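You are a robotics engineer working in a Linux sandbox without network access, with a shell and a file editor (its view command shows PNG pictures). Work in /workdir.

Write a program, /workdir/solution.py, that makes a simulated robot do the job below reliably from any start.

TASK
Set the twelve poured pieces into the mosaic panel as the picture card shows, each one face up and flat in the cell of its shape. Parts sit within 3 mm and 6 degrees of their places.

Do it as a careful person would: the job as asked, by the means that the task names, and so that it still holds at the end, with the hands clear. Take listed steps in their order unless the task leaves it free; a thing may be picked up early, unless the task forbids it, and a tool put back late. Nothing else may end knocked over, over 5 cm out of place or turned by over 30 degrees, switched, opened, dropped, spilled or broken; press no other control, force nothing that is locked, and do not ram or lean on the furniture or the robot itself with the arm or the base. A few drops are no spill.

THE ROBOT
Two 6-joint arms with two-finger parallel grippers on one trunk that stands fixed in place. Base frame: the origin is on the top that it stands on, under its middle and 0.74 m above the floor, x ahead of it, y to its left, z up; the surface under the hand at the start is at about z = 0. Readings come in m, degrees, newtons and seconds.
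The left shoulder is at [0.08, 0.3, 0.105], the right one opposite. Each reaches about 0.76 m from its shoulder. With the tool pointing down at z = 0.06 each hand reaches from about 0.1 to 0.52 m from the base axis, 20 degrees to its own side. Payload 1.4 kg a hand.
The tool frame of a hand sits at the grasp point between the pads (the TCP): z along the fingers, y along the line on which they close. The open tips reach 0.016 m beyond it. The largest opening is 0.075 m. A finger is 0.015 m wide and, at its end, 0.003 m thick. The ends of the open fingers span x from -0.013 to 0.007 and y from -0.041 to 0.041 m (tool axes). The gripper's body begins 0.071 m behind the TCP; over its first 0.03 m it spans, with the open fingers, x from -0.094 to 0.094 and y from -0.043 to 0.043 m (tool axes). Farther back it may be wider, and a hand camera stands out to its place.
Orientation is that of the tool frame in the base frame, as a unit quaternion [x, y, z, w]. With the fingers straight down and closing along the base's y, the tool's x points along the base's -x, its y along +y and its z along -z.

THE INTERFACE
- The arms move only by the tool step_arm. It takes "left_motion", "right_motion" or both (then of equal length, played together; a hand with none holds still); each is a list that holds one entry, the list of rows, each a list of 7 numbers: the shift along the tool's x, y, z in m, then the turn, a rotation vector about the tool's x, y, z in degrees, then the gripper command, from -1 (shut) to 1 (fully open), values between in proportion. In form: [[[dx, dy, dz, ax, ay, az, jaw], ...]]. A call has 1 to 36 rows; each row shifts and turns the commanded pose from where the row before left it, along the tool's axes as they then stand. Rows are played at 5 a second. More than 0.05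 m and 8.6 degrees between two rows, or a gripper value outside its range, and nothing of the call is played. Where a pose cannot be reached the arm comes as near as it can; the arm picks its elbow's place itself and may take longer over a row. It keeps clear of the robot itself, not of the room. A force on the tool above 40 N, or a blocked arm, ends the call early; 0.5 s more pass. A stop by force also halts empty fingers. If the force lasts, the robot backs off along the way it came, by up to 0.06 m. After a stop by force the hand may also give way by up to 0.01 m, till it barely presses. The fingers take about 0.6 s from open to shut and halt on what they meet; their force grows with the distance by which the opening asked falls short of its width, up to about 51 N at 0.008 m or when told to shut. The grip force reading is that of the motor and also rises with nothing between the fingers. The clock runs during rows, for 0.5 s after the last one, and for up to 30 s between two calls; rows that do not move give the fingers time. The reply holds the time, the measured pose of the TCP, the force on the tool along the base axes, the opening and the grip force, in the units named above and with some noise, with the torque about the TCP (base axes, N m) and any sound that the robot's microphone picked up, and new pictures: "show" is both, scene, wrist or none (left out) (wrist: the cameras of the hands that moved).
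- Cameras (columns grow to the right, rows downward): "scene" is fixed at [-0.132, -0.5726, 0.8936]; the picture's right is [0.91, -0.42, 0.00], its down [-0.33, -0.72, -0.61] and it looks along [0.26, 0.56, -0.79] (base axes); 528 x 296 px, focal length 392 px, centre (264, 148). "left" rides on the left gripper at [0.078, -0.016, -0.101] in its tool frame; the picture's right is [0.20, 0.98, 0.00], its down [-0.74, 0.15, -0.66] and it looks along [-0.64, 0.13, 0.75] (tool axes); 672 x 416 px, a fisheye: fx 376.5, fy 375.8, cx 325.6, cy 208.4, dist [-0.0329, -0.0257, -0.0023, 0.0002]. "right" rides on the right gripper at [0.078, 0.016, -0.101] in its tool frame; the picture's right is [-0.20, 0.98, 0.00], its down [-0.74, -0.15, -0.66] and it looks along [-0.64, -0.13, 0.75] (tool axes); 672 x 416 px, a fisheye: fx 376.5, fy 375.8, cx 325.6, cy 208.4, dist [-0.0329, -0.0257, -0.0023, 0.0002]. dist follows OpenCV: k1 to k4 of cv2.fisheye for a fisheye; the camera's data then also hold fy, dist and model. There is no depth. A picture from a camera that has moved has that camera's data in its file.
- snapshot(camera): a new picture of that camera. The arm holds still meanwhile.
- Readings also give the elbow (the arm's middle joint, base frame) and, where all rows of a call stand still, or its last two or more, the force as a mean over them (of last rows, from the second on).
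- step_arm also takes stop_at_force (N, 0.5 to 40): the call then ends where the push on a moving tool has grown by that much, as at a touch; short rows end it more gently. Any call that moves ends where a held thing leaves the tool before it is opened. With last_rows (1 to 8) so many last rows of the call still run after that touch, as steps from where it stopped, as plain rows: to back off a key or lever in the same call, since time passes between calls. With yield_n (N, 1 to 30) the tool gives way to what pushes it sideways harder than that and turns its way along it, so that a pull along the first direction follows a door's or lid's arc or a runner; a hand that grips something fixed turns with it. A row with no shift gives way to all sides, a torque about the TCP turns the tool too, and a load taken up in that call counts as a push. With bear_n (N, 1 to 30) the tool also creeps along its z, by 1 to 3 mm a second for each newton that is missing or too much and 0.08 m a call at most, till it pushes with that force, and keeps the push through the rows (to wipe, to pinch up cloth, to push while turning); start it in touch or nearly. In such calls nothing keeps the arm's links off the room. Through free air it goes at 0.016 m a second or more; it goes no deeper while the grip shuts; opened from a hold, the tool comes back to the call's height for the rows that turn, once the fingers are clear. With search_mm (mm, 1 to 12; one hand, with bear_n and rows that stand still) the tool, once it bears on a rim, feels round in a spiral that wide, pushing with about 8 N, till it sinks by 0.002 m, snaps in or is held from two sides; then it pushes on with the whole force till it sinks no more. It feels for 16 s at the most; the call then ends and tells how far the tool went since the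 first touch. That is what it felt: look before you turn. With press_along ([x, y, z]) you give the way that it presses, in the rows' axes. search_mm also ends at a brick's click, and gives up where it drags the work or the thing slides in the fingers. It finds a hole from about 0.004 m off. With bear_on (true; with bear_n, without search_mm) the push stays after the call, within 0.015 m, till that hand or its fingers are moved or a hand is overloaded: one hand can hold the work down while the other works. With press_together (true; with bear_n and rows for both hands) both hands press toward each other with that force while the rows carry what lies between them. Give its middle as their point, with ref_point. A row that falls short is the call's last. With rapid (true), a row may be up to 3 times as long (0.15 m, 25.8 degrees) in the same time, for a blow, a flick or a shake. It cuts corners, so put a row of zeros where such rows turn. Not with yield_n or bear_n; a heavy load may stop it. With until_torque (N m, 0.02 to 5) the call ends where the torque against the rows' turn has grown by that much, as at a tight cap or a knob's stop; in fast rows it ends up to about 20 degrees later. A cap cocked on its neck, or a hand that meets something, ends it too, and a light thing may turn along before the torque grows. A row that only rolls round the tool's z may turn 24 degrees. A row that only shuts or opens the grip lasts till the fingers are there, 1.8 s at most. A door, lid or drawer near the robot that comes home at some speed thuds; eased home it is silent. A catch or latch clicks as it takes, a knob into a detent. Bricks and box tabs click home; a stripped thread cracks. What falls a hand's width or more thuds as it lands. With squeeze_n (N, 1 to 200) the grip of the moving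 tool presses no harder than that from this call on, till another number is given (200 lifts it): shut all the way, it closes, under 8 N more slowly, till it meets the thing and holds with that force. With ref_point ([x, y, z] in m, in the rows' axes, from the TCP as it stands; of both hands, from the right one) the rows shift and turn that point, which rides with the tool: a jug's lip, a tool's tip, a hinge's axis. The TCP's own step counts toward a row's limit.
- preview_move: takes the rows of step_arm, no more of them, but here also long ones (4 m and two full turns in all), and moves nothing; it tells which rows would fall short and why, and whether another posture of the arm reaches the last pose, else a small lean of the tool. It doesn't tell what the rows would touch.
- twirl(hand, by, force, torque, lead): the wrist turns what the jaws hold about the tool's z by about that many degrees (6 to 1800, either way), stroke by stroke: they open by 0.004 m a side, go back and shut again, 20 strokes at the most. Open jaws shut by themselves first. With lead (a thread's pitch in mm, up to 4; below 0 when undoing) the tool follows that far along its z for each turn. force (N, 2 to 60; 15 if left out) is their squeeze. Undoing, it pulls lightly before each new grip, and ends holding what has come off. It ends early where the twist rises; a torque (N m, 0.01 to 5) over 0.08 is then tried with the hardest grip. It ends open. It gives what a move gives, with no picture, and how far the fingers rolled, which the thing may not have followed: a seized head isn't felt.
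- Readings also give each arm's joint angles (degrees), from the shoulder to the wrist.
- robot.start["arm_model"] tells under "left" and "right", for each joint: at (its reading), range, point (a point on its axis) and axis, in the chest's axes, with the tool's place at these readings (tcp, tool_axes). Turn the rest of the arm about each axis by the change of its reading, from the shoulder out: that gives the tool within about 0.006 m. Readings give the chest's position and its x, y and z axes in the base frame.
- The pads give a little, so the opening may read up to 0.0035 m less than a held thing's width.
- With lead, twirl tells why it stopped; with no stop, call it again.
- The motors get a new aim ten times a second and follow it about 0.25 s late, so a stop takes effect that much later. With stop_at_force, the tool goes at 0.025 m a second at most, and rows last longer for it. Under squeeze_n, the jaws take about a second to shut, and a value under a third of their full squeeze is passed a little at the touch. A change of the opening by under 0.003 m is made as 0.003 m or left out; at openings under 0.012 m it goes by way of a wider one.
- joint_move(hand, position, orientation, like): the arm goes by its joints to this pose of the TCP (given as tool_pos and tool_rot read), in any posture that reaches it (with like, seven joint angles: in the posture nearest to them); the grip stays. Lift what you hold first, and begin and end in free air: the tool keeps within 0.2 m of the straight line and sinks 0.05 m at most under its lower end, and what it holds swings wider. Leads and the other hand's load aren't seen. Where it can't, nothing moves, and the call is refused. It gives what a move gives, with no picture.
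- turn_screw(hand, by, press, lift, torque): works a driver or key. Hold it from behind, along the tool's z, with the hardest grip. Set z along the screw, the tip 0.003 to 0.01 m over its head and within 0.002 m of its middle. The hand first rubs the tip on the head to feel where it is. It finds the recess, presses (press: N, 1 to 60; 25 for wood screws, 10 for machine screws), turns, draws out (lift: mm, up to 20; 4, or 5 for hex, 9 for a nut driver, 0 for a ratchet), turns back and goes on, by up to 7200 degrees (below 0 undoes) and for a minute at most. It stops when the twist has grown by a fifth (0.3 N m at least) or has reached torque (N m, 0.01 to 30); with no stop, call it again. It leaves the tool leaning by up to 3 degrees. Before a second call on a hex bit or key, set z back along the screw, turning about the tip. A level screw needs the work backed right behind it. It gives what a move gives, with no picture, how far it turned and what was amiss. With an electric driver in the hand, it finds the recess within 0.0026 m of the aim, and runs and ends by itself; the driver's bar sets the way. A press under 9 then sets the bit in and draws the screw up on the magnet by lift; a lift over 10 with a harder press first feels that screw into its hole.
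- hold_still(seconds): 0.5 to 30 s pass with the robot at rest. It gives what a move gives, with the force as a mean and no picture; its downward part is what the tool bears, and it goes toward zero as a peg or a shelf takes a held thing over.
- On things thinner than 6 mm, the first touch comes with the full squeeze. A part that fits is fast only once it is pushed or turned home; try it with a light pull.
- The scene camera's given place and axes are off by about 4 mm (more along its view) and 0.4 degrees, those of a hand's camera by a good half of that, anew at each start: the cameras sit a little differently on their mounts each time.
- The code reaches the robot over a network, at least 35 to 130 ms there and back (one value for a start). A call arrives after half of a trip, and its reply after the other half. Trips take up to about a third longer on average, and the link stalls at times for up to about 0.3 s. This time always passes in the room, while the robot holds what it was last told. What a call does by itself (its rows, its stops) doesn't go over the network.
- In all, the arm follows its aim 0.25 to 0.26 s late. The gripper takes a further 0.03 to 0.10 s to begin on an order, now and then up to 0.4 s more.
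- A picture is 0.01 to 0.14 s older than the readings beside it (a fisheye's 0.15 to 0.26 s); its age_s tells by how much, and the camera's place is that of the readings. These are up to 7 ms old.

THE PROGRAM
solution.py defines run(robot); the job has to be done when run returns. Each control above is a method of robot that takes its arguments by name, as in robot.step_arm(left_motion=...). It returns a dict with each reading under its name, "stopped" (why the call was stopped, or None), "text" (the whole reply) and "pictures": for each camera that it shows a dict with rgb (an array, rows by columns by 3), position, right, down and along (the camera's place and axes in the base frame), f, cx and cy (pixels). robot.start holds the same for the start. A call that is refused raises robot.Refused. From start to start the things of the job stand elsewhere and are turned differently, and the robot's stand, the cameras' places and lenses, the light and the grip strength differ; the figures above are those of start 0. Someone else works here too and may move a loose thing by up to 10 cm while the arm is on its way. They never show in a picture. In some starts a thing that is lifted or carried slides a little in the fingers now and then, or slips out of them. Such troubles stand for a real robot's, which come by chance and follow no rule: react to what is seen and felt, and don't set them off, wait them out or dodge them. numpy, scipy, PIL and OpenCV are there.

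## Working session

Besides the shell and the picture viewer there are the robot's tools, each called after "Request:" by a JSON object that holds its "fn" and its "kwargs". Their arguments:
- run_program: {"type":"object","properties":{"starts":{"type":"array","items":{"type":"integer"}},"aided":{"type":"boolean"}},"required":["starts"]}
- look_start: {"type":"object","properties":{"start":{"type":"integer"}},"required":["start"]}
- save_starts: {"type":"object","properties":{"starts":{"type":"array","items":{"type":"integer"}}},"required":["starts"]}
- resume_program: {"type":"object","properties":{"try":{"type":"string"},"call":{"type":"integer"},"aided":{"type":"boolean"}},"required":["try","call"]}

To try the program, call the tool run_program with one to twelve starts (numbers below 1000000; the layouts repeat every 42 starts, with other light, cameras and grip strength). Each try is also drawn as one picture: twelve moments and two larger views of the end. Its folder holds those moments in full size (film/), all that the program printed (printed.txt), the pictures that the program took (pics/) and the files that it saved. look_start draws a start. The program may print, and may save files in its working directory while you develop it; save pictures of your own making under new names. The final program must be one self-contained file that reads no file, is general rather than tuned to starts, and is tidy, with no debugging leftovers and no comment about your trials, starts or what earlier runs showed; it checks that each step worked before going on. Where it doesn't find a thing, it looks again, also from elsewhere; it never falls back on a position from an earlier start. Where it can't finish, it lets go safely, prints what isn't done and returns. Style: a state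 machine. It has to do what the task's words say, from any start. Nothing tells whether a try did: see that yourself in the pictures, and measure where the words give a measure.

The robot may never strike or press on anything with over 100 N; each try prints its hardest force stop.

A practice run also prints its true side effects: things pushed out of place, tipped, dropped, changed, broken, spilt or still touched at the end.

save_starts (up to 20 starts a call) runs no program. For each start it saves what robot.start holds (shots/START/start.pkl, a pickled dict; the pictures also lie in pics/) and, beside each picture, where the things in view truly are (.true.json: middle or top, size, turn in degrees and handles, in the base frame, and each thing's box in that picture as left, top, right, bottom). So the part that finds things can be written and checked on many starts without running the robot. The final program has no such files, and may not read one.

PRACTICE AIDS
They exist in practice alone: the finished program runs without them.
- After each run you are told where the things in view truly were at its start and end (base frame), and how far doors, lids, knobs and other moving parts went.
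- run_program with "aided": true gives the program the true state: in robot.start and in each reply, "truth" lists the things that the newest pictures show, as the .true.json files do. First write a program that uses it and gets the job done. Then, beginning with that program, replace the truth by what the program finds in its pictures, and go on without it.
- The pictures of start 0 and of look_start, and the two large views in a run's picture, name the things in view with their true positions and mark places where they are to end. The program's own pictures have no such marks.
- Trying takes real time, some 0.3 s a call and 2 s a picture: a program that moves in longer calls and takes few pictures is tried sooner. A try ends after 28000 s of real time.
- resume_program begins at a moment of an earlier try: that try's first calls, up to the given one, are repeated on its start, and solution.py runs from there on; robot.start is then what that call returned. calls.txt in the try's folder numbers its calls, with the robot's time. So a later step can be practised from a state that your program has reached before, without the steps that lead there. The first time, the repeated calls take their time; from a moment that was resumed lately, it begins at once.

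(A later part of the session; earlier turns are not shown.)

```bash
cd /workdir; cat src/f_world.py
```

```text
# ---------------------------------------------------------------- following the things by sight

def piece_outline(view, piece, bodies=(), rest=np.eye(4)):
    """The outline of a piece's paint and of its bare back, in the level frame of one of its rests."""
    edges = SHAPES[piece].solid.edges @ rest[:3, :3].T + np.eye(4, 1) * rest[:3, 3]
    ranks = np.where(SHAPES[piece].solid.edges[:, 2:, 2] < -0.99, 1, 2)

    def outline(frame):
        left, right = (ranks * (((view.eye(frame) - edges[:, :1]) * edges[:, 2:]).sum(2) > 0)).T
        keep = left > right
        keep[keep] = view.shows(moved(frame, edges[keep, 0]), bodies)
        return edges[keep, :2], np.where(left[keep] == 2, VIVID, GOLD)
    return outline


def lid_outline(view, piece, bodies):
    """The outline of a piece's face, which is all that shows of it among its neighbours."""
    def outline(frame):
        edges = contour(SHAPES[piece].lid.edges, view.eye(frame))
        edges = edges[view.shows(moved(frame, edges[:, 0]), bodies)]
        return edges, np.full(len(edges), LIT)
    return outline


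def panel_outline(view, seats, bodies):
    """The outlines of the ribs, the board and the faces of the seated pieces, given as (shape, pose) pairs."""
    def outline(frame):
        eye = view.eye(frame)
        board = contour(BOARD_SOLID.edges, eye)
        parts = [(contour(RIB_EDGES, eye), GOLD), (board[~RIB_FIELD_SOLID.hides(eye, board[:, 0])], DARK)]
        parts += [(contour(shape.lid.edges, view.eye(frame @ seat)) @ seat[:3, :3].T + np.eye(2, 1) * seat[:3, 3], LIT)
                  for shape, seat in seats]
        edges = np.concatenate([part for part, _ in parts])
        cue = np.concatenate([np.full(len(part), kind) for part, kind in parts])
        shown = view.shows(moved(frame, edges[:, 0]), bodies + [(shape.core, frame @ seat) for shape, seat in seats])
        return edges[shown], cue[shown]
    return outline


def card_outline(view, bodies):
    """The gold lines of the card's picture."""
    def outline(frame):
        edges = CARD_EDGES[view.shows(moved(frame, CARD_EDGES[:, 0]), bodies)]
        return edges, np.full(len(edges), GOLD)
    return outline


def finger_outline(view):
    edges = finger_contour(view.opening)

    def outline(frame):
        shown = view.frames(view.pixels(moved(frame, edges[:, 0])))
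        return edges[shown], np.full(shown.sum(), DARK)
    return outline


def best_fit(view, outline, guess, doubt, enough=0.8):
    """Fits an outline from ever farther starts round a guess, till one fit is good enough."""
    gap = length(view.eye(guess)) / 18
    span = min(3, int(2 * np.sqrt(doubt[0, 0] + doubt[1, 1]) / gap))
    best = None
    for x, y in sorted(itertools.product(range(-span, span + 1), repeat=2), key=lambda start: np.hypot(*start)):
        fit = Fit(view, outline, guess, doubt, (14, 9, 5, 3, 2), guess @ shift(x * gap, y * gap))
        if best is None or fit.merit() > best.merit():
            best = fit
        if best.merit() > enough:
            break
    return best


def calibrate(views):
    """Corrects the place of a camera on its hand by the open fingers in its views."""
    fits = [Fit(view, finger_outline(view), np.eye(4), doubt_of(2.5, 3, 0.25, 0.25), (14, 9, 5, 3, 2)) for view in views]
    best = max(fits, key=Fit.merit)
    if best.support > 0.75:
        views[0].arm.camera = inverse(best.pose) @ views[0].arm.camera
    note("camera", views[0].arm.hand, views[0].arm.camera, [fit.support for fit in fits], best.pose[:3, 3])  #D
    return best.support > 0.75


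class Load:
    """A piece in the fingers. Its marbling tells whether it has slid since the last look."""

    SLIDES = [shift(x * MM, 0, TIP + z * MM) @ pose(about_y(tilt * DEG)) @ shift(z=-TIP)
              for x in np.arange(-8, 8.1, 0.8) for z in range(-2, 8, 2) for tilt in range(-20, 21, 5)]

    def __init__(self, piece, in_hand):
        self.piece, self.in_hand = piece, in_hand
        self.points = self.marbling = None

    def remember(self, view, in_hand):
        points = at_height(SHAPES[self.piece].outline.fill(1.5 * MM, 2.5 * MM), THICKNESS)
        self.in_hand, self.points = in_hand, points[view.shows(moved(in_hand, points))]
        self.marbling = view.pattern(moved(in_hand, self.points)) if view.eye(in_hand)[2] > 0.03 else None

    def match(self, view, in_hand):
        return view.pattern(moved(in_hand, self.points)) @ self.marbling

    def measure(self, view):
        """Finds the piece by its outline alone; False if it doesn't show."""
        outline = piece_outline(view, self.piece)
        fit = best_fit(view, outline, self.in_hand, doubt_of(2, 1.5, 1.2, 6))
        if fit.support < 0.85:
            slid = best_fit(view, outline, self.in_hand, doubt_of(5, 4, 12, 12))
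            fit = slid if slid.support > fit.support + 0.12 else fit
        note("fit", view, "held", fit)  #D
        if fit.support > 0.75:
            self.remember(view, fit.pose)
        return fit.support > 0.75

    def follow(self, view):
        """Keeps the pose in the hand unless another suits both outline and marbling clearly better."""
        if self.marbling is None:
            return self.measure(view)
        outline = piece_outline(view, self.piece)
        still = Fit(view, outline, self.in_hand, doubt_of(0.02, 0.02, 0.02, 0.02), (2,))
        unmoved = self.match(view, self.in_hand)
        options = [(still.support + unmoved + 0.12, still)]
        if unmoved < 0.95:
            starts = sorted((slide @ self.in_hand for slide in self.SLIDES), key=lambda start: -self.match(view, start))
            fits = [Fit(view, outline, start, doubt_of(1, 1, 2, 2), (5, 3, 2)) for start in starts[:5]]
            fits.append(best_fit(view, outline, self.in_hand, doubt_of(4, 3, 10, 8)))
            options += [(fit.support + self.match(view, fit.pose), fit) for fit in fits if self.match(view, fit.pose) > unmoved]
        score, best = max(options, key=lambda option: option[0])
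        note("fit", view, "held", best)  #D
        if best is not still or score < 1.4: say("  slid %.2f -> %.2f" % (options[0][0], score), step_between(self.in_hand, best.pose) / UNITS)  #D
        if score < 1.15:
            return self.measure(view)
        self.remember(view, self.in_hand if best is still else best.pose)
        return True


class World:
    """What the cameras have made out: the panel, the pieces on and off it, and what is in the way.

    A piece is held, loose in one of its rests on the table, seated in its cell, askew on or against
    something, or missing. The offset of a loose piece is its rest, that of the others their pose in
    the panel's frame. Of the missing ones, those that fell may lie anyhow.
    """

    def __init__(self):
        self.belief = Belief()
        self.seated, self.askew, self.confirmed, self.fallen = set(), set(), set(), set()
        self.offsets = collections.defaultdict(lambda: np.eye(4))
        self.load = None
        self.bottles = []
        self.free_room = np.ones(TABLE.shape[:2], np.float32)

    def loose(self):
        return self.belief.known & PIECES

    def located(self):
        return self.loose() | self.seated | self.askew

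    def held(self):
        return {self.load.piece} if self.load else set()

    def missing(self):
        return PIECES - self.located() - self.held() | {PANEL, CARD} - self.belief.known

    def forget(self, thing):
        for kind in (self.belief.known, self.seated, self.askew, self.confirmed, self.fallen):
            kind.discard(thing)
        self.offsets.pop(thing, None)

    def lose(self, piece, place):
        """Notes that a piece has gone astray near a place."""
        self.belief.enter(piece, place)
        self.forget(piece)
        self.fallen.add(piece)

    def put(self, piece, place, doubt=0.006):
        """Takes a piece to be at a pose: loose if it is about at rest on the table so, else askew."""
        self.forget(piece)
        rest = SHAPES[piece].rests[SHAPES[piece].rest_nearest(place)]
        level = place @ inverse(rest)
        if tilt_of(level) < 11 * DEG and level[2, 3] < 8 * MM or PANEL in self.missing():
            self.belief.enter(piece, level, doubt)
            self.offsets[piece] = rest
        else:
            self.askew.add(piece)
            self.offsets[piece] = inverse(self.place(PANEL)) @ place

    def place(self, thing):
        return self.belief.place(PANEL if thing in self.seated | self.askew else thing) @ self.offsets[thing]

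    def rest(self, piece):
        return SHAPES[piece].rest_nearest(self.place(piece))

    def tool(self, posture):
        """The true pose of the tool of an arm, or of a view."""
        return self.belief.tool(posture.side, posture.joints)

    def heights(self, points, but=None):
        """How high the table, or what lies on it, is at points."""
        local = moved(inverse(self.place(PANEL)), points)
        on_rib = np.abs(np.min([shape.cell.outside(local) for shape in SHAPES], 0)) < 1.3 * MM
        return np.max([np.where(on_rib, RIB_TOP, FLOOR * (BOARD.outside(local) < 0))]
                      + [SHAPES[piece].solid.top(self.place(piece), points) for piece in self.located() - {but}], 0)

    def ceiling(self):
        """The height that no piece reaches beyond."""
        tops = [moved(self.place(piece), SHAPES[piece].solid.corners)[:, 2].max() for piece in self.located()]
        return max([0.06 if self.fallen else FLOOR + THICKNESS] + tops)

    def bodies(self, view, things):
        """Those of some things that can hide something in a view, and the held piece, as it sees them."""
        to_tool = inverse(self.tool(view))
        bodies = [(SHAPES[piece].solid, to_tool @ self.place(piece)) for piece in things & PIECES]
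        bodies = [(solid, frame) for solid, frame in bodies if view.frames(view.pixels(frame[:3, 3]), -80)]
        bodies += [(solid, to_tool @ self.place(thing)) for thing, solid in ((PANEL, BOARD_SOLID), (CARD, CARD_SOLID))
                   if thing in things & self.belief.known]
        return bodies + [(SHAPES[piece].solid, self.load.in_hand) for piece in self.held()]

    def outline(self, view, thing):
        """The outline of the panel, the card or a loose piece."""
        if thing == PANEL:
            seats = [(SHAPES[piece], self.offsets[piece]) for piece in self.seated]
            return panel_outline(view, seats, self.bodies(view, self.located() - self.seated))
        if thing == CARD:
            return card_outline(view, self.bodies(view, set()))
        return piece_outline(view, thing, self.bodies(view, self.located() - {thing} | {PANEL}), self.offsets[thing])

    def track(self, view, thing):
        """Looks for a thing where it is expected: True if it is there, None if it is out of sight."""
        if thing in self.askew:
            return self.track_askew(view, thing)
        outline, guess = self.outline(view, thing), inverse(self.tool(view)) @ self.belief.place(thing)
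        if len(outline(guess)[0]) < (50 if thing in PIECES else 120) or not (thing == CARD or view.looks_down_on(guess)):
            return None
        fit = best_fit(view, outline, guess, 4 * self.belief.doubt(view.side, thing) + (thing == CARD) * Belief.CARD_FIT_DOUBT)
        note("fit", view, thing, fit)  #D
        if thing in PIECES and likeness(view, thing, fit.pose @ self.offsets[thing]) < 0.45:
            return False
        return fit.merit() > 0.62 and self.belief.update(view.side, thing, fit.pose, fit.information)

    def track_askew(self, view, piece):
        shape, places = SHAPES[piece], [self.place(piece)]
        if self.near_seat(piece):
            places += [self.place(PANEL) @ shape.seat @ perch for perch in shape.perches]
        fit = max((self.fit_astray(view, piece, place) for place in places), key=Fit.merit)
        if fit.merit() > 0.65:
            self.put(piece, self.tool(view) @ fit.pose)
        return fit.merit() > 0.65

    def near_seat(self, piece):
        off = step_between(SHAPES[piece].seat, self.offsets[piece])
        return piece in self.askew and length(off[:2]) < 0.012 and length(off[3:]) < 25 * DEG

    def fit_astray(self, view, piece, place):
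        """Fits a piece that lies anyhow; the fit has no support if its colours are wrong or it can't lie so."""
        shape, bodies = SHAPES[piece], self.bodies(view, self.located() - {piece} | {PANEL})
        among_others = place[2, 2] > 0.8 and place[2, 3] > FLOOR
        outline = (lid_outline if among_others else piece_outline)(view, piece, bodies)
        fit = best_fit(view, outline, inverse(self.tool(view)) @ place, doubt_of(3, 3, 5, 5), 0.85)
        points = moved(self.tool(view) @ fit.pose, shape.solid.edges[:, 0] * (0.9, 0.9, 1))
        gap = (points[:, 2] - self.heights(points, piece)).min()
        note("fit", view, ("askew", piece, gap, likeness(view, piece, fit.pose, bodies)), fit)  #D
        fit.support *= -9 * MM < gap < 5 * MM and likeness(view, piece, fit.pose, bodies) > 0.55
        return fit

    def confirm(self, view, piece):
        """Whether a piece shows flat in its cell, and not rather perched on a rib."""
        shape, to_panel = SHAPES[piece], inverse(self.place(PANEL)) @ self.tool(view)
        seat = inverse(to_panel) @ shape.seat
        outline = lid_outline(view, piece, self.bodies(view, self.located() - {piece}))
        if len(outline(seat)[0]) < 0.65 * len(shape.outline.rim(2.9 * MM)):
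            return False
        fit = Fit(view, outline, seat, doubt_of(0.5, 0.15, 0.2, 0.8), (4, 3, 2))
        note("fit", view, ("seat", piece), fit)  #D
        if fit.support < 0.75 or likeness(view, piece, fit.pose) < 0.45:
            return False
        for perch in shape.perches if fit.support < 0.92 else []:
            rival = Fit(view, outline, seat @ perch, doubt_of(1.2, 0.7, 2, 2), (7, 5, 3, 2))
            if rival.support > fit.support and shape.misfit(to_panel @ rival.pose)[1] > 4 * MM:
                return False
        self.forget(piece)
        self.offsets[piece] = levelled(to_panel @ fit.pose, FLOOR)
        self.seated.add(piece)
        self.confirmed.add(piece)
        return True

    def adopt(self, view, thing, guesses):
        """Takes the panel or the card to stand at the best of some places, if its outline bears that out."""
        fit = max((best_fit(view, self.outline(view, thing), inverse(self.tool(view)) @ place, doubt_of(9, 6, 3, 6))
                   for place in guesses), key=Fit.merit)
        note("fit", view, ("find", thing), fit)  #D
        found = self.tool(view) @ fit.pose
        sure = fit.support > 0.72 and fit.count > 200 and abs(found[2, 3]) < 0.03 and tilt_of(found) < 10 * DEG
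        if sure:
            self.belief.enter(thing, found, 0.006)
        return sure

    def find_panel(self, views):
        """Seeks the panel anywhere on the table that the views look down on."""
        guesses = [(score, view, place) for view in views for score, place in panel_guesses(view, inverse(self.tool(view)))
                   if view.looks_down_on(inverse(self.tool(view)) @ place)]
        return any(self.adopt(view, PANEL, [place, place @ lying(0, 0, np.pi)])
                   for _, view, place in sorted(guesses, key=lambda guess: -guess[0])[:8])

    def find_card(self, views):
        place = card_guess([(view, inverse(self.tool(view))) for view in views])
        return any(self.adopt(view, CARD, [place]) for view in views)

    def find_pieces(self, views):
        """Spots the pieces on the table, and takes up those that are new or have been moved."""
        sightings = []
        for view in views:
            to_tool = inverse(self.tool(view))
            bodies = self.bodies(view, self.seated | {CARD})
            for piece, place in itertools.chain(*piece_guesses(view, to_tool, bodies)):
                if piece in self.loose() | self.missing():
                    fit = Fit(view, piece_outline(view, piece, bodies), to_tool @ place, doubt_of(6, 6, 3, 8), (12, 8, 5, 3, 2))
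                    quality = fit.support * likeness(view, piece, fit.pose, bodies) * ramp(fit.count, -150, 100)
                    if quality > 0.68:
                        note("fit", view, ("spot", piece), fit)  #D
                        sightings.append((quality - 0.2 * length(view.eye(fit.pose)), piece, self.tool(view) @ fit.pose))
        taken = {}
        for _, piece, place in sorted(sightings, key=lambda sighting: -sighting[0]):
            if piece not in taken and all(length((place - other)[:2, 3]) > 0.035 for other in taken.values()):
                taken[piece] = place
                change = step_between(self.place(piece), place)
                if piece not in self.loose() or length(change[:2]) > 0.012 or length(change[3:]) > 12 * DEG:
                    self.put(piece, levelled(place))

    def find_fallen(self, views, piece):
        """Seeks a piece in any pose round where it went astray, in all of some views at once."""
        middle = self.belief.place(piece)[:2, 3]
        maps = [Leftovers(view, inverse(self.tool(view)), middle, self.place(PANEL), self.bodies(view, self.seated),
                          self.bodies(view, self.located() - self.seated | {CARD})) for view in views]
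        options = []
        for rating, place in fallen_guesses(maps, piece, middle, self.heights)[:3]:
            fits = [(self.fit_astray(view, piece, place), view) for view in views]
            fit, view = max(fits, key=lambda pair: pair[0].merit() - length(pair[1].eye(pair[0].pose)))
            say("  guess %.2f" % rating, SHAPES[piece].rest_nearest(place), place[:3, 3] * 1000, [round(float(fit.merit()), 2) for fit, _ in fits])  #D
            if rating > 0.1 and fit.merit() > 0.65:
                options.append((rating + fit.merit(), self.tool(view) @ fit.pose))
        if options:
            self.put(piece, max(options, key=lambda option: option[0])[1])

    def take_in(self, views):
        """Brings everything up to date that some views show, and tells which things were seen."""
        def track_all(things):
            outcomes = collections.defaultdict(set)
            for view in views:
                self.belief.arm_at(view.side, view.joints)
                for thing in things:
                    outcomes[self.track(view, thing)].add(thing)
            return outcomes

        seen = set()
        for thing, find in ((PANEL, self.find_panel), (CARD, self.find_card)):
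            outcomes = track_all(self.belief.known & {thing})
            if not outcomes[True] and not outcomes[None] - outcomes[False] and find(views):
                outcomes = track_all([thing])
            seen |= outcomes[True]
        if PANEL in seen:
            seen |= {piece for piece in self.fallen | self.askew if self.confirm(views[-1], piece)}
        sought = {piece: self.place(piece) for piece in self.fallen}
        self.find_pieces(views)
        seen |= track_all(self.loose() | self.askew)[True]
        for piece in sought.keys() - seen:
            self.lose(piece, sought[piece])
        return seen

    def find_obstacles(self, views):
        looks = [(view, inverse(self.tool(view))) for view in views]
        self.bottles, clutter = find_bottles(looks, self.place(CARD)), find_clutter(looks)
        for thing in self.belief.known - {CARD}:
            outline = BOARD if thing == PANEL else SHAPES[thing].outline
            clutter &= outline.outside(moved(inverse(self.place(thing)), at_height(TABLE, 0))) > 0.022
        clutter = cv2.morphologyEx(clutter.astype(np.uint8), cv2.MORPH_OPEN, np.ones((3, 3), np.uint8))
        self.free_room = cv2.distanceTransform(1 - clutter, cv2.DIST_L2, 3) * np.float32(GRID)
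        note("obstacles", self.place(CARD), self.bottles, clutter)  #D

    def clutter_room(self, points):
        """How far points of the table are from low things that are no part of the job."""
        cells = np.round((points[..., :2] - TABLE[0, 0]) / GRID).astype(int).clip(0, np.array(TABLE.shape[:2]) - 1)
        return self.free_room[cells[..., 0], cells[..., 1]]
```

```bash
cd /workdir; cat src/g_plan.py
```

```text
# ---------------------------------------------------------------- planning

TRAVEL, PRESS, SHOVE = 50 * MM, 4 * MM, 60 * MM
SLIGHT, SHALLOW, DEEP = 4.5 * MM, 6.5 * MM, 11 * MM
FINGER_FACE = np.array([(x, 0, z) for z in np.arange(0, 16.1, 1)
                        for x in np.linspace(-7.2 - 0.3 * (16 - z), 5.3, 9)]) * MM
FINGERTIPS = np.array([(x, y, 16) for x in (-7.2, 5.3) for y in (-3.2, 3.2)]) * MM
# Balls that the robot keeps off its own body: x, y (on the left hand), z and radius (mm, tool axes).
GUARD_BALLS = np.array([(81, -18, -149, 31), *((-28, y, -83, 56) for y in (-20, 20)),
                        *((-5, y, -27, 26) for y in (-41, 41))]) * MM
PLINTH = np.array([0.032, 0.09, 0.077])


@functools.cache
def hand_balls(gap_mm):
    """Balls that cover the hand at an opening: x, y, z and radius; the last three are the camera."""
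    return np.array([*((x, y, -86, 17) for x in (-80, -45, -10) for y in (-29, 29)),
                     *((x, y * (gap_mm / 2 + 9), -55, 15) for x in (-55, -30, -5) for y in (-1, 1)),
                     *((-15, y * (gap_mm / 2 + 1), -22, 12) for y in (-1, 1)),
                     *((-44, 0, z, 34) for z in (-120, -160, -200)),
                     (30, 0, -110, 28), (78, 0, -101, 30), (80, 0, -140, 28)]) * MM


def body_room(side, shoulder, elbow, tool):
    """How far a hand is from its own upper arm, from the other one and from both their plinths."""
    centres = moved(tool, GUARD_BALLS[:, :3] * (1, side, 1))
    along = np.clip((centres - shoulder) @ (elbow - shoulder) / UPPER_ARM ** 2, 0, 1)
    gaps = [length(centres - shoulder - along[:, None] * (elbow - shoulder)) - 0.04,
            length(centres[:, :2] - arm_base(-side)[:2]) - 0.045,
            length((np.abs(np.abs(centres) - arm_base(1) * (1, 1, 0)) - PLINTH).clip(0))]
    return (np.min(gaps, axis=0) - GUARD_BALLS[:, 3]).min()


def pinches(outline):
    """Ways to pinch an outline: (cost, whether a pad lies flush on a side, frame, width).

    The frame lies midway between the pads and has the tool's axes.
    """
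    rim = outline.rim(0.25 * MM)
    flush = [(normal, True) for normal in outline.normals]
    askew = [(about_z(angle)[:2, 0], False) for angle in np.arange(0, 180, 12) * DEG]
    ways = []
    for closing, on_side in flush + askew:
        sideways = np.array([-closing[1], closing[0]])
        along, across = rim @ closing, rim @ sideways
        side = across[along > along.max() - 0.02 * MM]
        options = []
        for offset in np.arange(-12, 13) * MM:
            core, pad = (along[np.abs(across - offset) < half] for half in (2 * MM, 7 * MM))
            slants = np.array([pad.max() - core.max(), core.min() - pad.min()]) / (5 * MM)
            if slants.max() < 0.3 and np.ptp(core) < OPEN - 9 * MM and (
                    not on_side or side.min() + 5 * MM < offset < side.max() - 5 * MM):
                cost = 4 * slants.sum() + (offset / (11 * MM)) ** 2 + (0 if on_side else 1)
                options.append((cost, offset, (core.max() + core.min()) / 2, np.ptp(core)))
        if options:
            cost, offset, middle, width = min(options)
            yaw = np.arctan2(-closing[0], closing[1])
            ways += [(cost, on_side, lying(*(offset * sideways + middle * closing), yaw + flip) @ pose(DOWN), width)
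                     for flip in (0, np.pi)]
    return ways


class Grasp:
    """The tool's pose in a piece's frame, leaning about the closing line, its tips at a depth."""

    rest = FACE_UP

    def __init__(self, pinch, lean, depth):
        cost, _, frame, self.width = pinch
        face = FINGER_FACE @ about_y(lean).T
        face = face[face[:, 2] > face[:, 2].max() - depth]
        self.tool = frame @ pose(about_y(lean), (-face[:, 0].mean(), 0, depth - THICKNESS - face[:, 2].max()))
        self.cost = cost + (lean / (14 * DEG)) ** 2 + 3 * (depth < SHALLOW)
        self.gap = min(OPEN, self.width + 16 * MM)


class Touch:
    """The tool's pose in a piece's frame, its shut fingers on the face and leaning toward a bearing."""

    gap, rest = 0, FACE_UP

    def __init__(self, bearing, lean, spin):
        rotation = about_z(bearing) @ about_y(-lean) @ about_z(spin) @ DOWN
        tips = FINGERTIPS @ rotation.T
        lowest = tips[tips[:, 2] < tips[:, 2].min() + 0.3 * MM].mean(0)
        self.tool = pose(rotation, about_z(bearing) @ (-12 * MM * (lean > 30 * DEG), 0, THICKNESS) - lowest)
        self.cost = (lean / (35 * DEG)) ** 2


PINCHES = [pinches(shape.outline) for shape in SHAPES]
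FINE_GRASPS = [[Grasp(pinch, lean * DEG, SHALLOW) for pinch in ways if pinch[1] for lean in (0, -10, 10, -20)]
               for ways in PINCHES]
FIRM_GRASPS = [[Grasp(pinch, lean * DEG, DEEP) for pinch in ways for lean in (0, -15, 15, -25, 25, -33, 33, -40)]
               for ways in PINCHES]
LIGHT_GRASPS = [[Grasp(pinch, lean * DEG, depth) for pinch in ways for lean in (0, -15, 15, -30, 30) for depth in (SLIGHT, SHALLOW, DEEP)]
                for ways in PINCHES]
TOUCHES = [Touch(bearing, lean * DEG, spin * DEG) for bearing in np.arange(36) * 10 * DEG
           for lean, spin in ((0, 0), (20, 0), (33, 0), *itertools.product((40, 46, 52), range(-90, 91, 30)))]


def altered(way, tool, rest):
    """A copy of a grasp or a touch, with another pose of the tool and another rest to leave the piece in."""
    way = copy.copy(way)
    way.tool, way.rest = tool, rest
    return way


@functools.cache
def from_behind(way, rest=FACE_DOWN):
    return altered(way, pose(np.diag([1, 1, -1]), (0, 0, THICKNESS)) @ way.tool @ np.diag([1, -1, 1, 1]), rest)


@functools.cache
def turning_grasps(piece):
    """Grasps from behind that lean so far that the piece can be stood on a side."""
    def clears_table(grasp, rest):
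        balls = hand_balls(round(grasp.gap / MM))
        return (moved(SHAPES[piece].rests[rest] @ grasp.tool, balls[:, :3])[:, 2] - balls[:, 3]).min() > 7 * MM

    grasps = [from_behind(Grasp(pinch, lean * DEG, DEEP - MM), rest) for pinch in PINCHES[piece]
              for lean in (-41, -36, 36, 41) for rest in range(2, len(SHAPES[piece].rests))]
    return [grasp for grasp in grasps if clears_table(grasp, FACE_DOWN) and clears_table(grasp, grasp.rest)]


@functools.cache
def shoves(piece, rest):
    """Touches that begin in the air before the face of a piece that stands on a side."""
    level = SHAPES[piece].rests[rest]
    start = shift(SHOVE * 0.6, 0, 0.85 * SHAPES[piece].solid.top(level, np.zeros(3)) + PRESS - THICKNESS)
    return [altered(touch, inverse(level) @ start @ touch.tool, rest) for touch in TOUCHES]


Plan = collections.namedtuple("Plan", "cost piece side grasp spot")


def cheapest(plans):
    return sorted((plan for plan in plans if plan.cost < np.inf), key=lambda plan: plan.cost)


class Planner:
    """Rates postures and finds ways between them that keep clear of what stands about.

    A plan takes a piece, by a grasp or a touch, to a spot or, where that is None, into its cell.
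    """

    def __init__(self, world):
        self.world = world
        self.barred = collections.defaultdict(set)

    def bar(self, plan):
        self.barred[plan.piece].add((plan.side, plan.grasp))

    def table_room(self, points, but=None):
        """How far points are, in plan view, from the panel, the pieces and where pieces went astray."""
        world, points = self.world, at_height(points[..., :2], THICKNESS / 2)
        gaps = [BOARD.outside(moved(inverse(world.place(PANEL)), points))]
        for piece in (world.loose() | world.askew | world.fallen) - {but}:
            place = world.place(piece)
            away = length(points[..., :2] - place[:2, 3])
            if piece not in world.loose():
                gaps.append(away - 0.035)
            elif away.min() < 0.12:
                gaps.append(SHAPES[piece].solid.outside(moved(inverse(place), points)))
        return np.min(gaps, axis=0)

    def free_room(self, points, piece):
        """How far points of the table are from everything but a piece."""
        return np.minimum(self.table_room(points, piece), self.world.clutter_room(points))

    def clearance(self, side, joints, gap):
        """The least room round the hand and the forearm."""
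        (shoulder, elbow, bend, wrist), tool = skeleton(side, joints)
        balls = hand_balls(round(gap / MM))
        centres = np.concatenate([moved(self.world.belief.tool(side, joints), balls[:, :3]), [elbow, (elbow + bend) / 2, bend, wrist]])
        radii = np.r_[balls[:, 3], [0.04] * 4]
        floor = np.full(len(centres), 0.004)
        low = centres[:, 2] - radii < 0.035
        if low.any():
            floor[low] += 0.016 * (self.table_room(centres[low]) < radii[low])
            floor[low] += 0.01 * (self.world.clutter_room(centres[low]) < radii[low])
        posts = [((0, 0), 0.045, 0.1)] + [(middle, BOTTLE_RADIUS + 10 * MM, BOTTLE_HEIGHT) for middle in self.world.bottles]
        gaps = [np.maximum(length(centres[:, :2] - middle) - radius, centres[:, 2] - top) for middle, radius, top in posts]
        if CARD in self.world.belief.known:
            gaps.append(CARD_SOLID.outside(moved(inverse(self.world.place(CARD)), centres)) - 4 * MM)
        return min((np.min([centres[:, 2] - floor, *gaps], axis=0) - radii).min(),
                   body_room(side, shoulder, elbow, tool) - 5 * MM)

    def rate(self, side, tool, gap):
        """What it costs to work at a pose and to rise from it; infinite where that can't be."""
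        joints = [self.world.belief.joints(side, raised(tool, by)) for by in (0, max(0.02, TRAVEL + 0.02 - tool[2, 3]))]
        spare = min(map(slack, joints))
        room = min(self.clearance(side, posture, gap) for posture in joints) if spare > 3 * DEG else -1
        if room < 0:
            return np.inf
        return 3 * ramp(-spare, -16 * DEG, -3 * DEG) ** 2 + 4 * ramp(-room, -0.02, 0) ** 2

    def pick_cost(self, side, piece, grasp, place):
        """The cost of having the fingers round or on a piece at a place."""
        tool = place @ grasp.tool
        cost = np.inf if (side, grasp) in self.barred[piece] else self.rate(side, tool, grasp.gap)
        if cost == np.inf or isinstance(grasp, Touch):
            return cost
        tips = moved(tool, np.array([(x, way * y, TIP) for x in (-0.009, 0, 0.006) for way in (-1, 1)
                                     for y in (grasp.width / 2 + 2 * MM, grasp.gap / 2 + 3 * MM)]))
        if piece in self.world.askew and np.allclose(place, self.world.place(piece)):
            room = (tips[:, 2] - self.world.heights(tips, piece)).min()
            return cost + 6 * ramp(-room, -4 * MM, 0) ** 2 if room > 0 else np.inf
        return (cost + 8 * ramp(-self.table_room(tips, piece).min(), -0.01, 0.002) ** 2
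                + 2.5 * ramp(-self.world.clutter_room(tips).min(), -0.02, 0))

    def picks(self, piece, grasps, place):
        """The best few ways for either hand to get hold of a piece at a place."""
        picks = cheapest(Plan(0.5 * grasp.cost + self.pick_cost(side, piece, grasp, place), piece, side, grasp, None)
                         for grasp in grasps for side in SIDES.values())
        return cheapest(plan for side in SIDES.values() for plan in [pick for pick in picks if pick.side == side][:4])

    def leading_to(self, spot, picks, extra=0.0):
        """Those of some picks with which the piece can be left at a spot, as plans."""
        return cheapest(pick._replace(cost=pick.cost + self.pick_cost(pick.side, pick.piece, pick.grasp, spot) + extra, spot=spot)
                        for pick in picks)

    def set_costs(self, piece):
        """Plans with the cost of setting a piece; it is least with the camera facing the panel's middle."""
        plans = []
        for side, grasp in itertools.product(SIDES.values(), FINE_GRASPS[piece]):
            tool = SHAPES[piece].seat @ grasp.tool
            facing_out = ramp(-tool[:2, 0] @ tool[:2, 3], -0.03, 0.08)
            cost = grasp.cost + self.rate(side, self.world.place(PANEL) @ tool, grasp.gap) + 1.5 * facing_out
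            plans.append(Plan(cost, piece, side, grasp, None))
        return cheapest(plans)

    def transfers(self, piece):
        """Plans that take a piece right into its cell."""
        return cheapest(plan._replace(cost=plan.cost + self.pick_cost(plan.side, piece, plan.grasp, self.world.place(piece)))
                        for plan in (self.set_costs(piece) if self.world.rest(piece) == FACE_UP else []))

    def free_spots(self, piece):
        """Free places on the table within easy reach, each with a cost for the want of room."""
        points = at_height(lattice(np.arange(0.14, 0.47, 0.02), np.arange(-0.4, 0.41, 0.02)).reshape(-1, 2), 0)
        room = self.free_room(points, piece)
        spots = []
        for k in np.argsort(-room):
            if room[k] > 0.043 and all(length(points[k, :2] - other) > 0.055 for _, other in spots):
                spots.append((3 * ramp(-room[k], -0.07, -0.043), points[k, :2]))
        return spots

    def lay_downs(self, piece, picks, start):
        """Plans that lay a piece, held in one of some ways, where it can be taken better."""
        turnings = [Plan(25, piece, side, grasp, None) for side in SIDES.values() for grasp in turning_grasps(piece)[:12]]
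        onward, plans = {FACE_UP: self.set_costs(piece)[:8], FACE_DOWN: turnings}, []
        for rest, (crowding, point), yaw in itertools.product({pick.grasp.rest for pick in picks}, self.free_spots(piece), YAWS[::4]):
            spot = lying(*point, yaw) @ SHAPES[piece].rests[rest]
            way = length(point - start[:2, 3]) + length(point - self.world.place(PANEL)[:2, 3])
            for first in self.leading_to(spot, [pick for pick in picks if pick.grasp.rest == rest], crowding + 2 * way + 2)[:1]:
                then = 3 * crowding if rest not in onward else min(
                    [20 + 25 * rest + 30 * way] + [plan.cost + self.pick_cost(plan.side, piece, plan.grasp, spot) for plan in onward[rest]])
                plans.append(first._replace(cost=first.cost + then))
        return cheapest(plans)

    def relocations(self, piece):
        """Plans that lay a piece elsewhere; one that is face down is stood on a side, and from there tipped over."""
        place, rest = self.world.place(piece), self.world.rest(piece)
        grasps = (LIGHT_GRASPS if piece in self.world.askew else FIRM_GRASPS)[piece]
        if rest == FACE_UP:
            return self.lay_downs(piece, self.picks(piece, grasps, place), place)
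        if rest == FACE_DOWN:
            return (self.lay_downs(piece, self.picks(piece, turning_grasps(piece), place), place)
                    or self.lay_downs(piece, self.picks(piece, map(from_behind, grasps), place), place))
        way = shift(*-SHOVE * unit(place[:2, 2]))
        return self.leading_to(way @ place, self.picks(piece, shoves(piece, rest), place))

    def drags(self, piece):
        """Plans that slide a piece under the fingertips to where it can be taken."""
        place, rest, plans = self.world.place(piece), self.world.rest(piece), []
        touches, grasps = ([from_behind(way) if rest == FACE_DOWN else way for way in ways] for ways in (TOUCHES, FIRM_GRASPS[piece][::3]))
        touches = self.picks(piece, touches, place)
        for yaw in YAWS[::3] if touches and rest <= FACE_DOWN else []:
            spot = shift(*about_z(yaw)[:2, 0] * (0.025 if piece in self.world.askew else 0.08)) @ place
            room = self.free_room(spread(place[:3, 3], spot[:3, 3], 0.01)[3:], piece).min() if piece in self.world.loose() else 1
            for first in self.leading_to(spot, touches, 10 + 45 * rest + 15 * ramp(-room, -0.04, -0.015))[:1]:
                then = min([20] + [pick.cost for pick in self.picks(piece, grasps, spot)])
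                plans.append(first._replace(cost=first.cost + then))
        return cheapest(plans)

    def rubs(self, piece):
        """Plans that slide a piece home which rests on the ribs round its cell."""
        return self.leading_to(self.world.place(PANEL) @ SHAPES[piece].seat, self.picks(piece, TOUCHES, self.world.place(piece)))

    def route(self, side, start, end, gap):
        """Postures along a level way from one to another, drawn in or raised if need be."""
        def tucked(joints, radius, rise):
            tool = tool_at(side, joints)
            out = tool[:2, 3] - arm_base(side)[:2]
            return joints_for(side, shift(*(unit(out) * (radius - length(out))), rise) @ tool)

        def leg(a, b):
            count = int(np.abs(b - a).max() / (7.5 * DEG)) + 1
            low, high = tool_at(side, a)[2, 3], tool_at(side, b)[2, 3]
            for part in np.arange(1, count + 1) / count:
                between = a + (b - a) * part
                tool = tool_at(side, between)
                level = joints_for(side, raised(tool, max(0, low + (high - low) * part - tool[2, 3])))
                yield level if slack(level) > 2.5 * DEG else between

        def spare_room(joints):
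            """The room beyond what is wanted, which is less only near a tight end of the way."""
            if slack(joints) < min(2 * DEG, slack(start), slack(end)) - 0.1 * DEG:
                return -1
            here = tool_at(side, joints)[:3, 3]
            return self.clearance(side, joints, gap) - min(0.035, *(room + 0.2 * length(here - at) for room, at in ends))

        ends = [(self.clearance(side, joints, gap), tool_at(side, joints)[:3, 3]) for joints in (start, end)]
        ways = []
        for radius, rise in ((None, 0), (0.38, 0), (0.3, 0), (0.24, 0.04), (0.24, 0.12)):
            stops = [start, *([tucked(start, radius, rise), tucked(end, radius, rise)] if radius else []), end]
            way = [joints for a, b in zip(stops, stops[1:]) for joints in leg(a, b)]
            ways.append((min(map(spare_room, way)), way))
            if ways[-1][0] > -4 * MM:
                break
        return max(ways, key=lambda option: option[0])[1]
```

```bash
cd /workdir; cat src/h_job.py
```

```text
# ---------------------------------------------------------------- the job

HOME = np.array([0, -5, 100, 85, 90, 0]) * DEG
PARKED = np.array([-35, -5, 100, 85, 90, 0]) * DEG
# Postures in which the camera looks straight down from high up, past either side of the hand.
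OUTLOOKS = np.array([(bearing, -5, 100, 85, 130, -90) for bearing in (-30, 10, 40)]
                    + [(bearing, -5, 100, 85, 50, 90) for bearing in (35, -5, -45)]) * DEG
TRIES, RUBS, SEARCHES, CHECKS, CHOICES, MISHAPS = 9, 2, 4, 4, 120, 40


class Job:
    """The state machine: each state does one step, checks it and returns the next state."""

    def __init__(self, robot):
        self.robot = robot
        self.arms = {side: Arm(robot, hand) for hand, side in SIDES.items()}
        self.arm = self.arms[1]
        self.world = World()
        self.belief = self.world.belief
        self.planner = Planner(self.world)
        self.newest_views = {side: View(arm) for side, arm in self.arms.items()}
        self.uncalibrated = dict(self.newest_views)
        self.round_trip = [(side, joints) for side in (-1, 1) for joints in OUTLOOKS]
        self.survey_views = []
        self.plan = self.piece = self.origin = None
        self.counts, self.tries, self.rubs = collections.Counter(), collections.Counter(), collections.Counter()
        self.not_found = set()

    def run(self):
        state = self.begin
        while state:
            say(state.__name__, self.piece)  #D
            self.counts[state] += 1
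            try:
                state = state()
            except (Interrupted, self.robot.Refused) as reason:
                say("  interrupted:", reason)  #D
                state = self.after_mishap(state)
        undone = sorted(PIECES - self.world.confirmed)
        print(f"Not done: pieces {undone} are not seen flat in their cells." if undone else "All twelve pieces are set.")

    def after_mishap(self, state):
        if self.counts[self.recover] < MISHAPS:
            return self.recover
        return None if state == self.give_up else self.give_up

    # ------------------------------------------------------------ moves

    def steer(self, tool, **pace):
        self.arm.head_for(self.belief.joints(self.arm.side, tool), **pace)

    def aimed_tool(self):
        return self.belief.tool(self.arm.side, self.arm.goal)

    def height(self, tool):
        """How high the lowest point of the fingers and their load is at a pose of the tool."""
        load = self.world.load
        points = moved(load.in_hand, SHAPES[load.piece].solid.corners) if load else FINGER_FACE
        return moved(tool, points)[:, 2].min()

    def above(self, tool, height=None):
        """A pose raised to a height, or else so that it passes over all pieces."""
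        return raised(tool, (self.world.ceiling() + 20 * MM if height is None else height) - self.height(tool))

    def rise(self):
        if self.above(self.aimed_tool())[2, 3] > self.aimed_tool()[2, 3] + 8 * MM:
            self.steer(self.above(self.aimed_tool()), stride=0.015)

    def travel(self, joints):
        self.rise()
        gap = self.arm.opening if self.world.load else self.arm.gap
        for posture in self.planner.route(self.arm.side, self.arm.goal, joints, gap):
            roomy = self.planner.clearance(self.arm.side, posture, gap) > 0.03
            self.arm.head_for(posture, stride=0.045 if roomy else 0.015)

    def travel_above(self, tool):
        self.travel(self.belief.joints(self.arm.side, self.above(tool)))

    def look(self):
        self.arm.play()
        self.belief.arm_at(self.arm.side, self.arm.joints)
        view = self.newest_views[self.arm.side] = View(self.arm)
        return view

    def park(self):
        if np.abs(self.arm.joints - PARKED).max() > 3 * DEG:
            self.travel(PARKED)
            self.arm.play(look=False)

    def use(self, side):
        if side != self.arm.side:
            self.park()
            self.arm = self.arms[side]

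    def look_from(self, side, joints, gap=0):
        self.use(side)
        self.rise()
        self.arm.gap = gap
        self.travel(joints)
        return self.look()

    def outlooks(self, places):
        """(side, posture) pairs for looking about, first those that show most round some places."""
        points = np.concatenate([moved(levelled(place), at_height(PATCH[::4, ::4].reshape(-1, 2) * 2, 0)) for place in places])
        aside = (self.counts[self.search] + self.counts[self.check]) % 3 * 13 * DEG
        postures = [(side, joints - np.eye(6)[0] * np.sign(joints[0]) * aside) for side in self.arms for joints in OUTLOOKS]

        def worth(outlook):
            side, joints = outlook
            shown = self.newest_views[side].shows(moved(inverse(tool_at(side, joints)), points))
            return shown.mean() + 0.1 * (side == self.arm.side)
        return sorted(postures, key=worth, reverse=True)

    def close_looks(self, place):
        """(side, posture, gap) for looking at a place from close by, from up to three directions."""
        options, chosen = [], []
        for side, yaw, lean in itertools.product(self.arms, YAWS[::3], (0, -15, -25)):
            tool = lying(*place[:2, 3], yaw, 0.09) @ pose(DOWN @ about_y(lean * DEG))
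            options.append((self.planner.rate(side, tool, OPEN) + (side != self.arm.side) - lean / 15, side, yaw, tool))
        for cost, side, yaw, tool in sorted(options, key=lambda option: option[0]):
            if cost < np.inf and all(np.cos(yaw - other) < 0.7 for other, _ in chosen):
                chosen.append((yaw, (side, self.belief.joints(side, tool), OPEN)))
        return [stance for _, stance in chosen[:3]]

    def is_holding(self):
        return self.arm.opening > 0.02

    def let_go(self, gap):
        self.arm.gap = gap
        self.arm.wait(4)
        self.world.load = None

    def feasible(self, plan):
        """Asks the robot whether it would follow a plan, with some play round both ends."""
        self.use(plan.side)
        self.rise()
        goal = self.world.place(PANEL) @ SHAPES[plan.piece].seat if plan.spot is None else plan.spot
        postures = [self.arm.goal]
        for tool in (self.world.place(plan.piece) @ plan.grasp.tool, goal @ plan.grasp.tool):
            hover = self.belief.joints(plan.side, self.above(tool))
            way = self.planner.route(plan.side, postures[-1], hover, plan.grasp.gap)
            postures += way[::-1][::len(way) // 11 + 1][::-1]
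            out = at_height(unit(tool[:2, 3] - arm_base(plan.side)[:2]), 0) * 7 * MM
            plays = (shift(*-out) @ self.above(tool), shift(*-out) @ tool, shift(*out / 2) @ raised(tool, -3 * MM))
            postures += [self.belief.joints(plan.side, play) for play in plays] + [hover]
        self.arm.gap = plan.grasp.gap
        return self.arm.can_follow(postures[1:])

    def best_plan(self):
        """Pieces that lie askew or stand come first; slower ways are weighed only where the quick ones are poor."""
        world, planner = self.world, self.planner
        for group in (world.askew | {piece for piece in world.loose() if world.rest(piece) > FACE_DOWN}, world.loose()):
            pieces = [piece for piece in sorted(group) if self.tries[piece] < TRIES]
            plans = cheapest(plan for piece in pieces if world.near_seat(piece) and self.rubs[piece] < RUBS * (1 + self.tries[piece] // 3)
                             for plan in planner.rubs(piece))
            plans = plans or cheapest(plan._replace(cost=plan.cost + 2 * (plan.side != self.arm.side))
                                      for piece in pieces for plan in planner.transfers(piece))
            for ways, poor in ((planner.relocations, 7), (planner.drags, 17)):
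                for piece in pieces if not plans or plans[0].cost > poor else []:
                    plans = cheapest(plans + ways(piece))
                    if plans and plans[0].cost < poor + 7:
                        break
            if plans:
                return plans[0]
        return None

    # ------------------------------------------------------------ states

    def begin(self):
        for arm in self.arms.values():
            arm.jump(HOME)
        return self.survey

    def survey(self):
        """Calibrates both cameras and maps the table."""
        while self.round_trip:
            side, joints = self.round_trip.pop(0)
            if side in self.uncalibrated and calibrate([self.uncalibrated[side], self.look_from(side, joints, OPEN)]):
                del self.uncalibrated[side]
            self.survey_views.append(self.look_from(side, joints))
        views, self.survey_views = self.survey_views, None
        self.world.take_in(views)
        self.world.find_obstacles(views)
        say("  missing", self.world.missing(), "bottles", len(self.world.bottles))  #D
        return self.choose

    def search(self):
        """Looks for what is missing: closely where a piece went astray, then from above."""
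        world = self.world
        for piece in sorted(world.fallen):
            views = []
            for stance in self.close_looks(world.place(piece)):
                if piece in world.fallen:
                    views.append(self.look_from(*stance))
                    world.take_in(views[-1:])
            if piece in world.fallen and views and PANEL not in world.missing():
                world.find_fallen(views, piece)
        for stance in self.outlooks([world.place(thing) for thing in world.missing()]) if world.missing() else []:
            if world.missing():
                world.take_in([self.look_from(*stance)])
        self.not_found = world.missing()
        self.counts["vain searches"] += bool(self.not_found)
        return self.choose

    def choose(self):
        """Picks the next piece and the way to move it."""
        world = self.world
        if self.counts[self.choose] > CHOICES:
            return self.finish
        self.not_found &= world.missing()
        may_search = world.missing() and self.counts["vain searches"] < SEARCHES
        if may_search and world.missing() - self.not_found:
            return self.search
        self.plan = None if PANEL in world.missing() else self.best_plan()
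        if self.plan is None:
            return self.search if may_search else self.finish if PANEL in world.missing() else self.check
        self.piece = self.plan.piece
        note("world", self.world)  #D
        say("  plan", self.piece, self.plan.side, type(self.plan.grasp).__name__, "cost %.1f" % self.plan.cost, None if self.plan.spot is None else self.plan.spot[:2, 3])  #D
        if self.feasible(self.plan):
            return self.reach
        self.planner.bar(self.plan)
        return self.choose

    def reach(self):
        """Hovers over the piece and makes sure of its place."""
        self.tries[self.piece] += 1
        expected = self.world.place(self.piece)
        self.travel_above(expected @ self.plan.grasp.tool)
        view = self.look()
        self.belief.loosen(self.piece, 2 * MM)
        if self.piece not in self.world.take_in([view]):
            return self.miss_piece()
        change = step_between(expected, self.world.place(self.piece))
        if self.piece in self.world.seated or length(change[:3]) > 0.018 or length(change[3:]) > 10 * DEG:
            return self.choose
        return self.slide if isinstance(self.plan.grasp, Touch) else self.grip

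    def miss_piece(self):
        self.world.lose(self.piece, self.world.place(self.piece))
        return self.choose

    def sight_piece(self):
        self.belief.loosen(self.piece, 0.5 * MM)
        return self.world.track(self.look(), self.piece)

    def grip(self):
        """Lowers the fingers round the piece, shuts them and lifts it."""
        world, grasp = self.world, self.plan.grasp
        self.steer(raised(world.place(self.piece) @ grasp.tool, 8 * MM), stride=0.02)
        for _ in range(5):
            self.steer(world.place(self.piece) @ grasp.tool, rows=2)
            if not self.sight_piece():
                self.planner.bar(self.plan)
                return self.choose
            error = step_between(world.place(self.piece) @ grasp.tool, world.tool(self.arm))
            sunk = self.height(world.place(self.piece) @ grasp.tool) - self.height(world.tool(self.arm))
            say("  error", error / UNITS, "sunk %.1f" % (sunk / MM))  #D
            if abs(error[0]) < 1.8 * MM and abs(error[1]) < 4 * MM and -0.8 * MM < sunk < 1.2 * MM:
                break
            if sunk < -3 * MM:
                self.steer(raised(world.place(self.piece) @ grasp.tool, 8 * MM), rows=2)
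        self.origin = world.place(self.piece) if self.piece in world.loose() else None
        seen = inverse(world.tool(self.arm)) @ world.place(self.piece)
        world.forget(self.piece)
        world.load = Load(self.piece, shift(y=inverse(grasp.tool)[1, 3] - seen[1, 3]) @ seen)
        self.arm.gap = 0
        self.arm.wait(3)
        self.rise()
        view = self.look()
        if not self.is_holding():
            return self.recover
        if not world.load.measure(view) and self.plan.spot is None:
            return self.put_back
        say("  held", step_between(inverse(grasp.tool), world.load.in_hand) / UNITS)  #D
        return self.carry if self.plan.spot is None else self.lay_down

    def over_cell(self, height):
        """The tool's pose that holds the piece level over its cell, its underside at a height."""
        return raised(self.world.place(PANEL) @ SHAPES[self.piece].seat, height - FLOOR) @ inverse(self.world.load.in_hand)

    def sight_cell(self):
        """Looks at the held piece and the panel; gives the state to go to if something is amiss."""
        world = self.world
        view = self.look()
        if not self.is_holding():
            return self.recover
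        if not world.load.follow(view):
            return self.put_back
        self.belief.loosen(PANEL, 0.3 * MM)
        if not world.track(view, PANEL) and not (world.find_panel([view]) and world.track(view, PANEL)):
            world.forget(PANEL)
            return self.put_back
        slid = step_between(inverse(self.plan.grasp.tool), world.load.in_hand)
        if length(slid[3:5]) > 12 * DEG or slid[2] > 5 * MM or slack(self.belief.joints(self.arm.side, self.over_cell(FLOOR))) < 0:
            return self.put_back
        return None

    def held_place(self):
        return inverse(self.world.place(PANEL)) @ self.world.tool(self.arm) @ self.world.load.in_hand

    def carry(self):
        """Brings the piece over its cell."""
        for _ in range(3):
            self.travel_above(self.over_cell(FLOOR))
            amiss = self.sight_cell()
            if amiss or SHAPES[self.piece].misfit(self.held_place())[0] < 0.015:
                return amiss or self.insert
        return self.put_back

    def insert(self):
        """Lines the piece up just over the ribs, and lets it in once it is seen to clear them."""
        shape = SHAPES[self.piece]
        for attempt in range(16):
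            tips = moved(self.over_cell(0), FINGER_FACE)[:, 2].min()
            low = max(RIB_TOP + 1.5 * MM, FLOOR + THICKNESS + 1.5 * MM - tips)
            off = shape.misfit(self.held_place())[0] > 3.5 * MM or attempt == 0
            self.steer(self.over_cell(FLOOR + THICKNESS + 5 * MM if off else low), rows=2, stride=6 * MM)
            amiss = self.sight_cell()
            if amiss:
                return amiss
            sideways, height = shape.misfit(self.held_place())
            say("  near", step_between(shape.seat, self.held_place()) / UNITS, "%.1f %.1f" % (sideways / MM, height / MM))  #D
            if sideways < (0.6 + 0.05 * attempt) * MM and height < low - FLOOR + 3 * MM:
                place = raised(self.held_place(), -4 * MM)
                self.let_go(self.arm.opening + 6.5 * MM)
                self.rise()
                self.world.put(self.piece, self.world.place(PANEL) @ place)
                return self.inspect
        return self.put_back

    def slide(self):
        """Presses the shut fingertips on the piece and slides it to its spot, circling if that is its cell."""
        world, touch = self.world, self.plan.grasp
        self.steer(raised(world.place(self.piece) @ touch.tool, 8 * MM), stride=0.02)
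        if not self.sight_piece():
            self.planner.bar(self.plan)
            return self.choose
        place = world.place(self.piece)
        way = shift(*(self.plan.spot - place)[:2, 3])
        self.steer(raised(place @ touch.tool, -PRESS), rows=4)
        self.steer(raised(way @ place @ touch.tool, -PRESS), stride=6 * MM, rows=4)
        if world.near_seat(self.piece):
            self.rubs[self.piece] += 1
            for k in range(14):
                circling = shift(*about_z(k * np.pi / 3)[:2, 0] * 3 * MM * (k < 13))
                self.steer(raised(circling @ way @ place @ touch.tool, -PRESS - k * 0.25 * MM))
            self.belief.loosen(PANEL, 2 * MM)
        world.put(self.piece, way @ place, 0.008)
        self.arm.play(look=False, free=False)
        self.planner.barred.pop(self.piece, None)
        self.rise()
        return self.inspect

    def inspect(self):
        """Sees how the piece lies that was just let go."""
        view = self.look()
        self.belief.loosen(PANEL, 0.5 * MM)
        seen = self.world.take_in([view])
        self.world.confirmed.clear()
        if self.piece in self.world.askew: say("  askew", step_between(SHAPES[self.piece].seat, self.world.offsets[self.piece]) / UNITS, self.piece in seen)  #D
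        return self.choose if self.piece in seen else self.miss_piece()

    def put_back(self):
        """Gives up the way that was planned for the held piece, and finds it a place on the table."""
        spot = self.origin
        if spot is None or self.planner.table_room(spot[None, :3, 3]).min() < 0.015:
            here = self.world.tool(self.arm)
            plans = self.planner.lay_downs(self.piece, [self.plan._replace(cost=0)], here)
            if not plans:
                return self.give_up
            spot = plans[0].spot
        self.origin = None
        self.plan = self.plan._replace(spot=spot, cost=np.inf)
        return self.lay_down

    def lay_down(self):
        """Lays the held piece on the table."""
        world, tool = self.world, self.plan.spot @ self.plan.grasp.tool
        self.travel_above(tool)
        view = self.look()
        if not self.is_holding():
            return self.recover
        world.load.follow(view)
        world.take_in([view])
        if self.plan.cost < np.inf and self.planner.table_room(self.plan.spot[None, :3, 3]).min() < 0.033:
            return self.put_back
        self.steer(self.above(tool, 6 * MM), stride=0.015)
        self.arm.play(look=False)
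        self.steer(self.above(tool, -1 * MM), rows=3)
        world.put(self.piece, tool @ world.load.in_hand, 0.004)
        self.let_go(self.plan.grasp.gap)
        self.rise()
        if self.plan.cost < np.inf:
            self.planner.barred.pop(self.piece, None)
        else:
            self.planner.bar(self.plan)
        return self.inspect

    def recover(self):
        """After a mishap: rises clear, takes stock of what is held, and goes on from there."""
        world, arm = self.world, self.arm
        arm.rows, arm.goal = [], arm.joints
        self.belief.arm_at(arm.side, arm.joints)
        if world.load and not self.is_holding():
            say("  lost", self.piece, (world.tool(arm) @ world.load.in_hand)[:3, 3])  #D
            world.lose(self.piece, world.tool(arm) @ world.load.in_hand)
            world.load = None
        elif self.plan and not world.load:
            self.planner.bar(self.plan)
        self.rise()
        arm.play(look=False, free=False)
        arm.jump(arm.joints)
        if self.survey_views is not None:
            return self.survey
        if world.load:
            return self.put_back
        arm.gap = OPEN if world.fallen else arm.gap
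        world.take_in([self.look()])
        return self.choose

    def check(self):
        """Looks at the whole panel once more; a piece that doesn't show seated is sought anew."""
        world = self.world
        for stance in self.outlooks([world.place(PANEL)])[:4]:
            if world.seated <= world.confirmed:
                break
            view = self.look_from(*stance)
            if PANEL in world.take_in([view]):
                for piece in world.seated - world.confirmed:
                    world.confirm(view, piece)
        doubtful = world.seated - world.confirmed
        if not doubtful or self.counts[self.check] >= CHECKS:
            return self.finish
        for piece in doubtful:
            world.lose(piece, world.place(piece))
        return self.choose

    def give_up(self):
        """Lowers what is held onto whatever is under it and lets go."""
        self.arm.rows, self.arm.goal = [], self.arm.joints
        if self.world.load:
            tool = self.aimed_tool()
            under = self.world.heights(moved(tool @ self.world.load.in_hand, SHAPES[self.piece].solid.corners)).max()
            self.steer(self.above(tool, under), stride=0.01)
            self.let_go(self.plan.grasp.gap)
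        self.rise()
        self.arm.play(look=False, free=False)

    def finish(self):
        self.park()


def run(robot):
    Job(robot).run()
```

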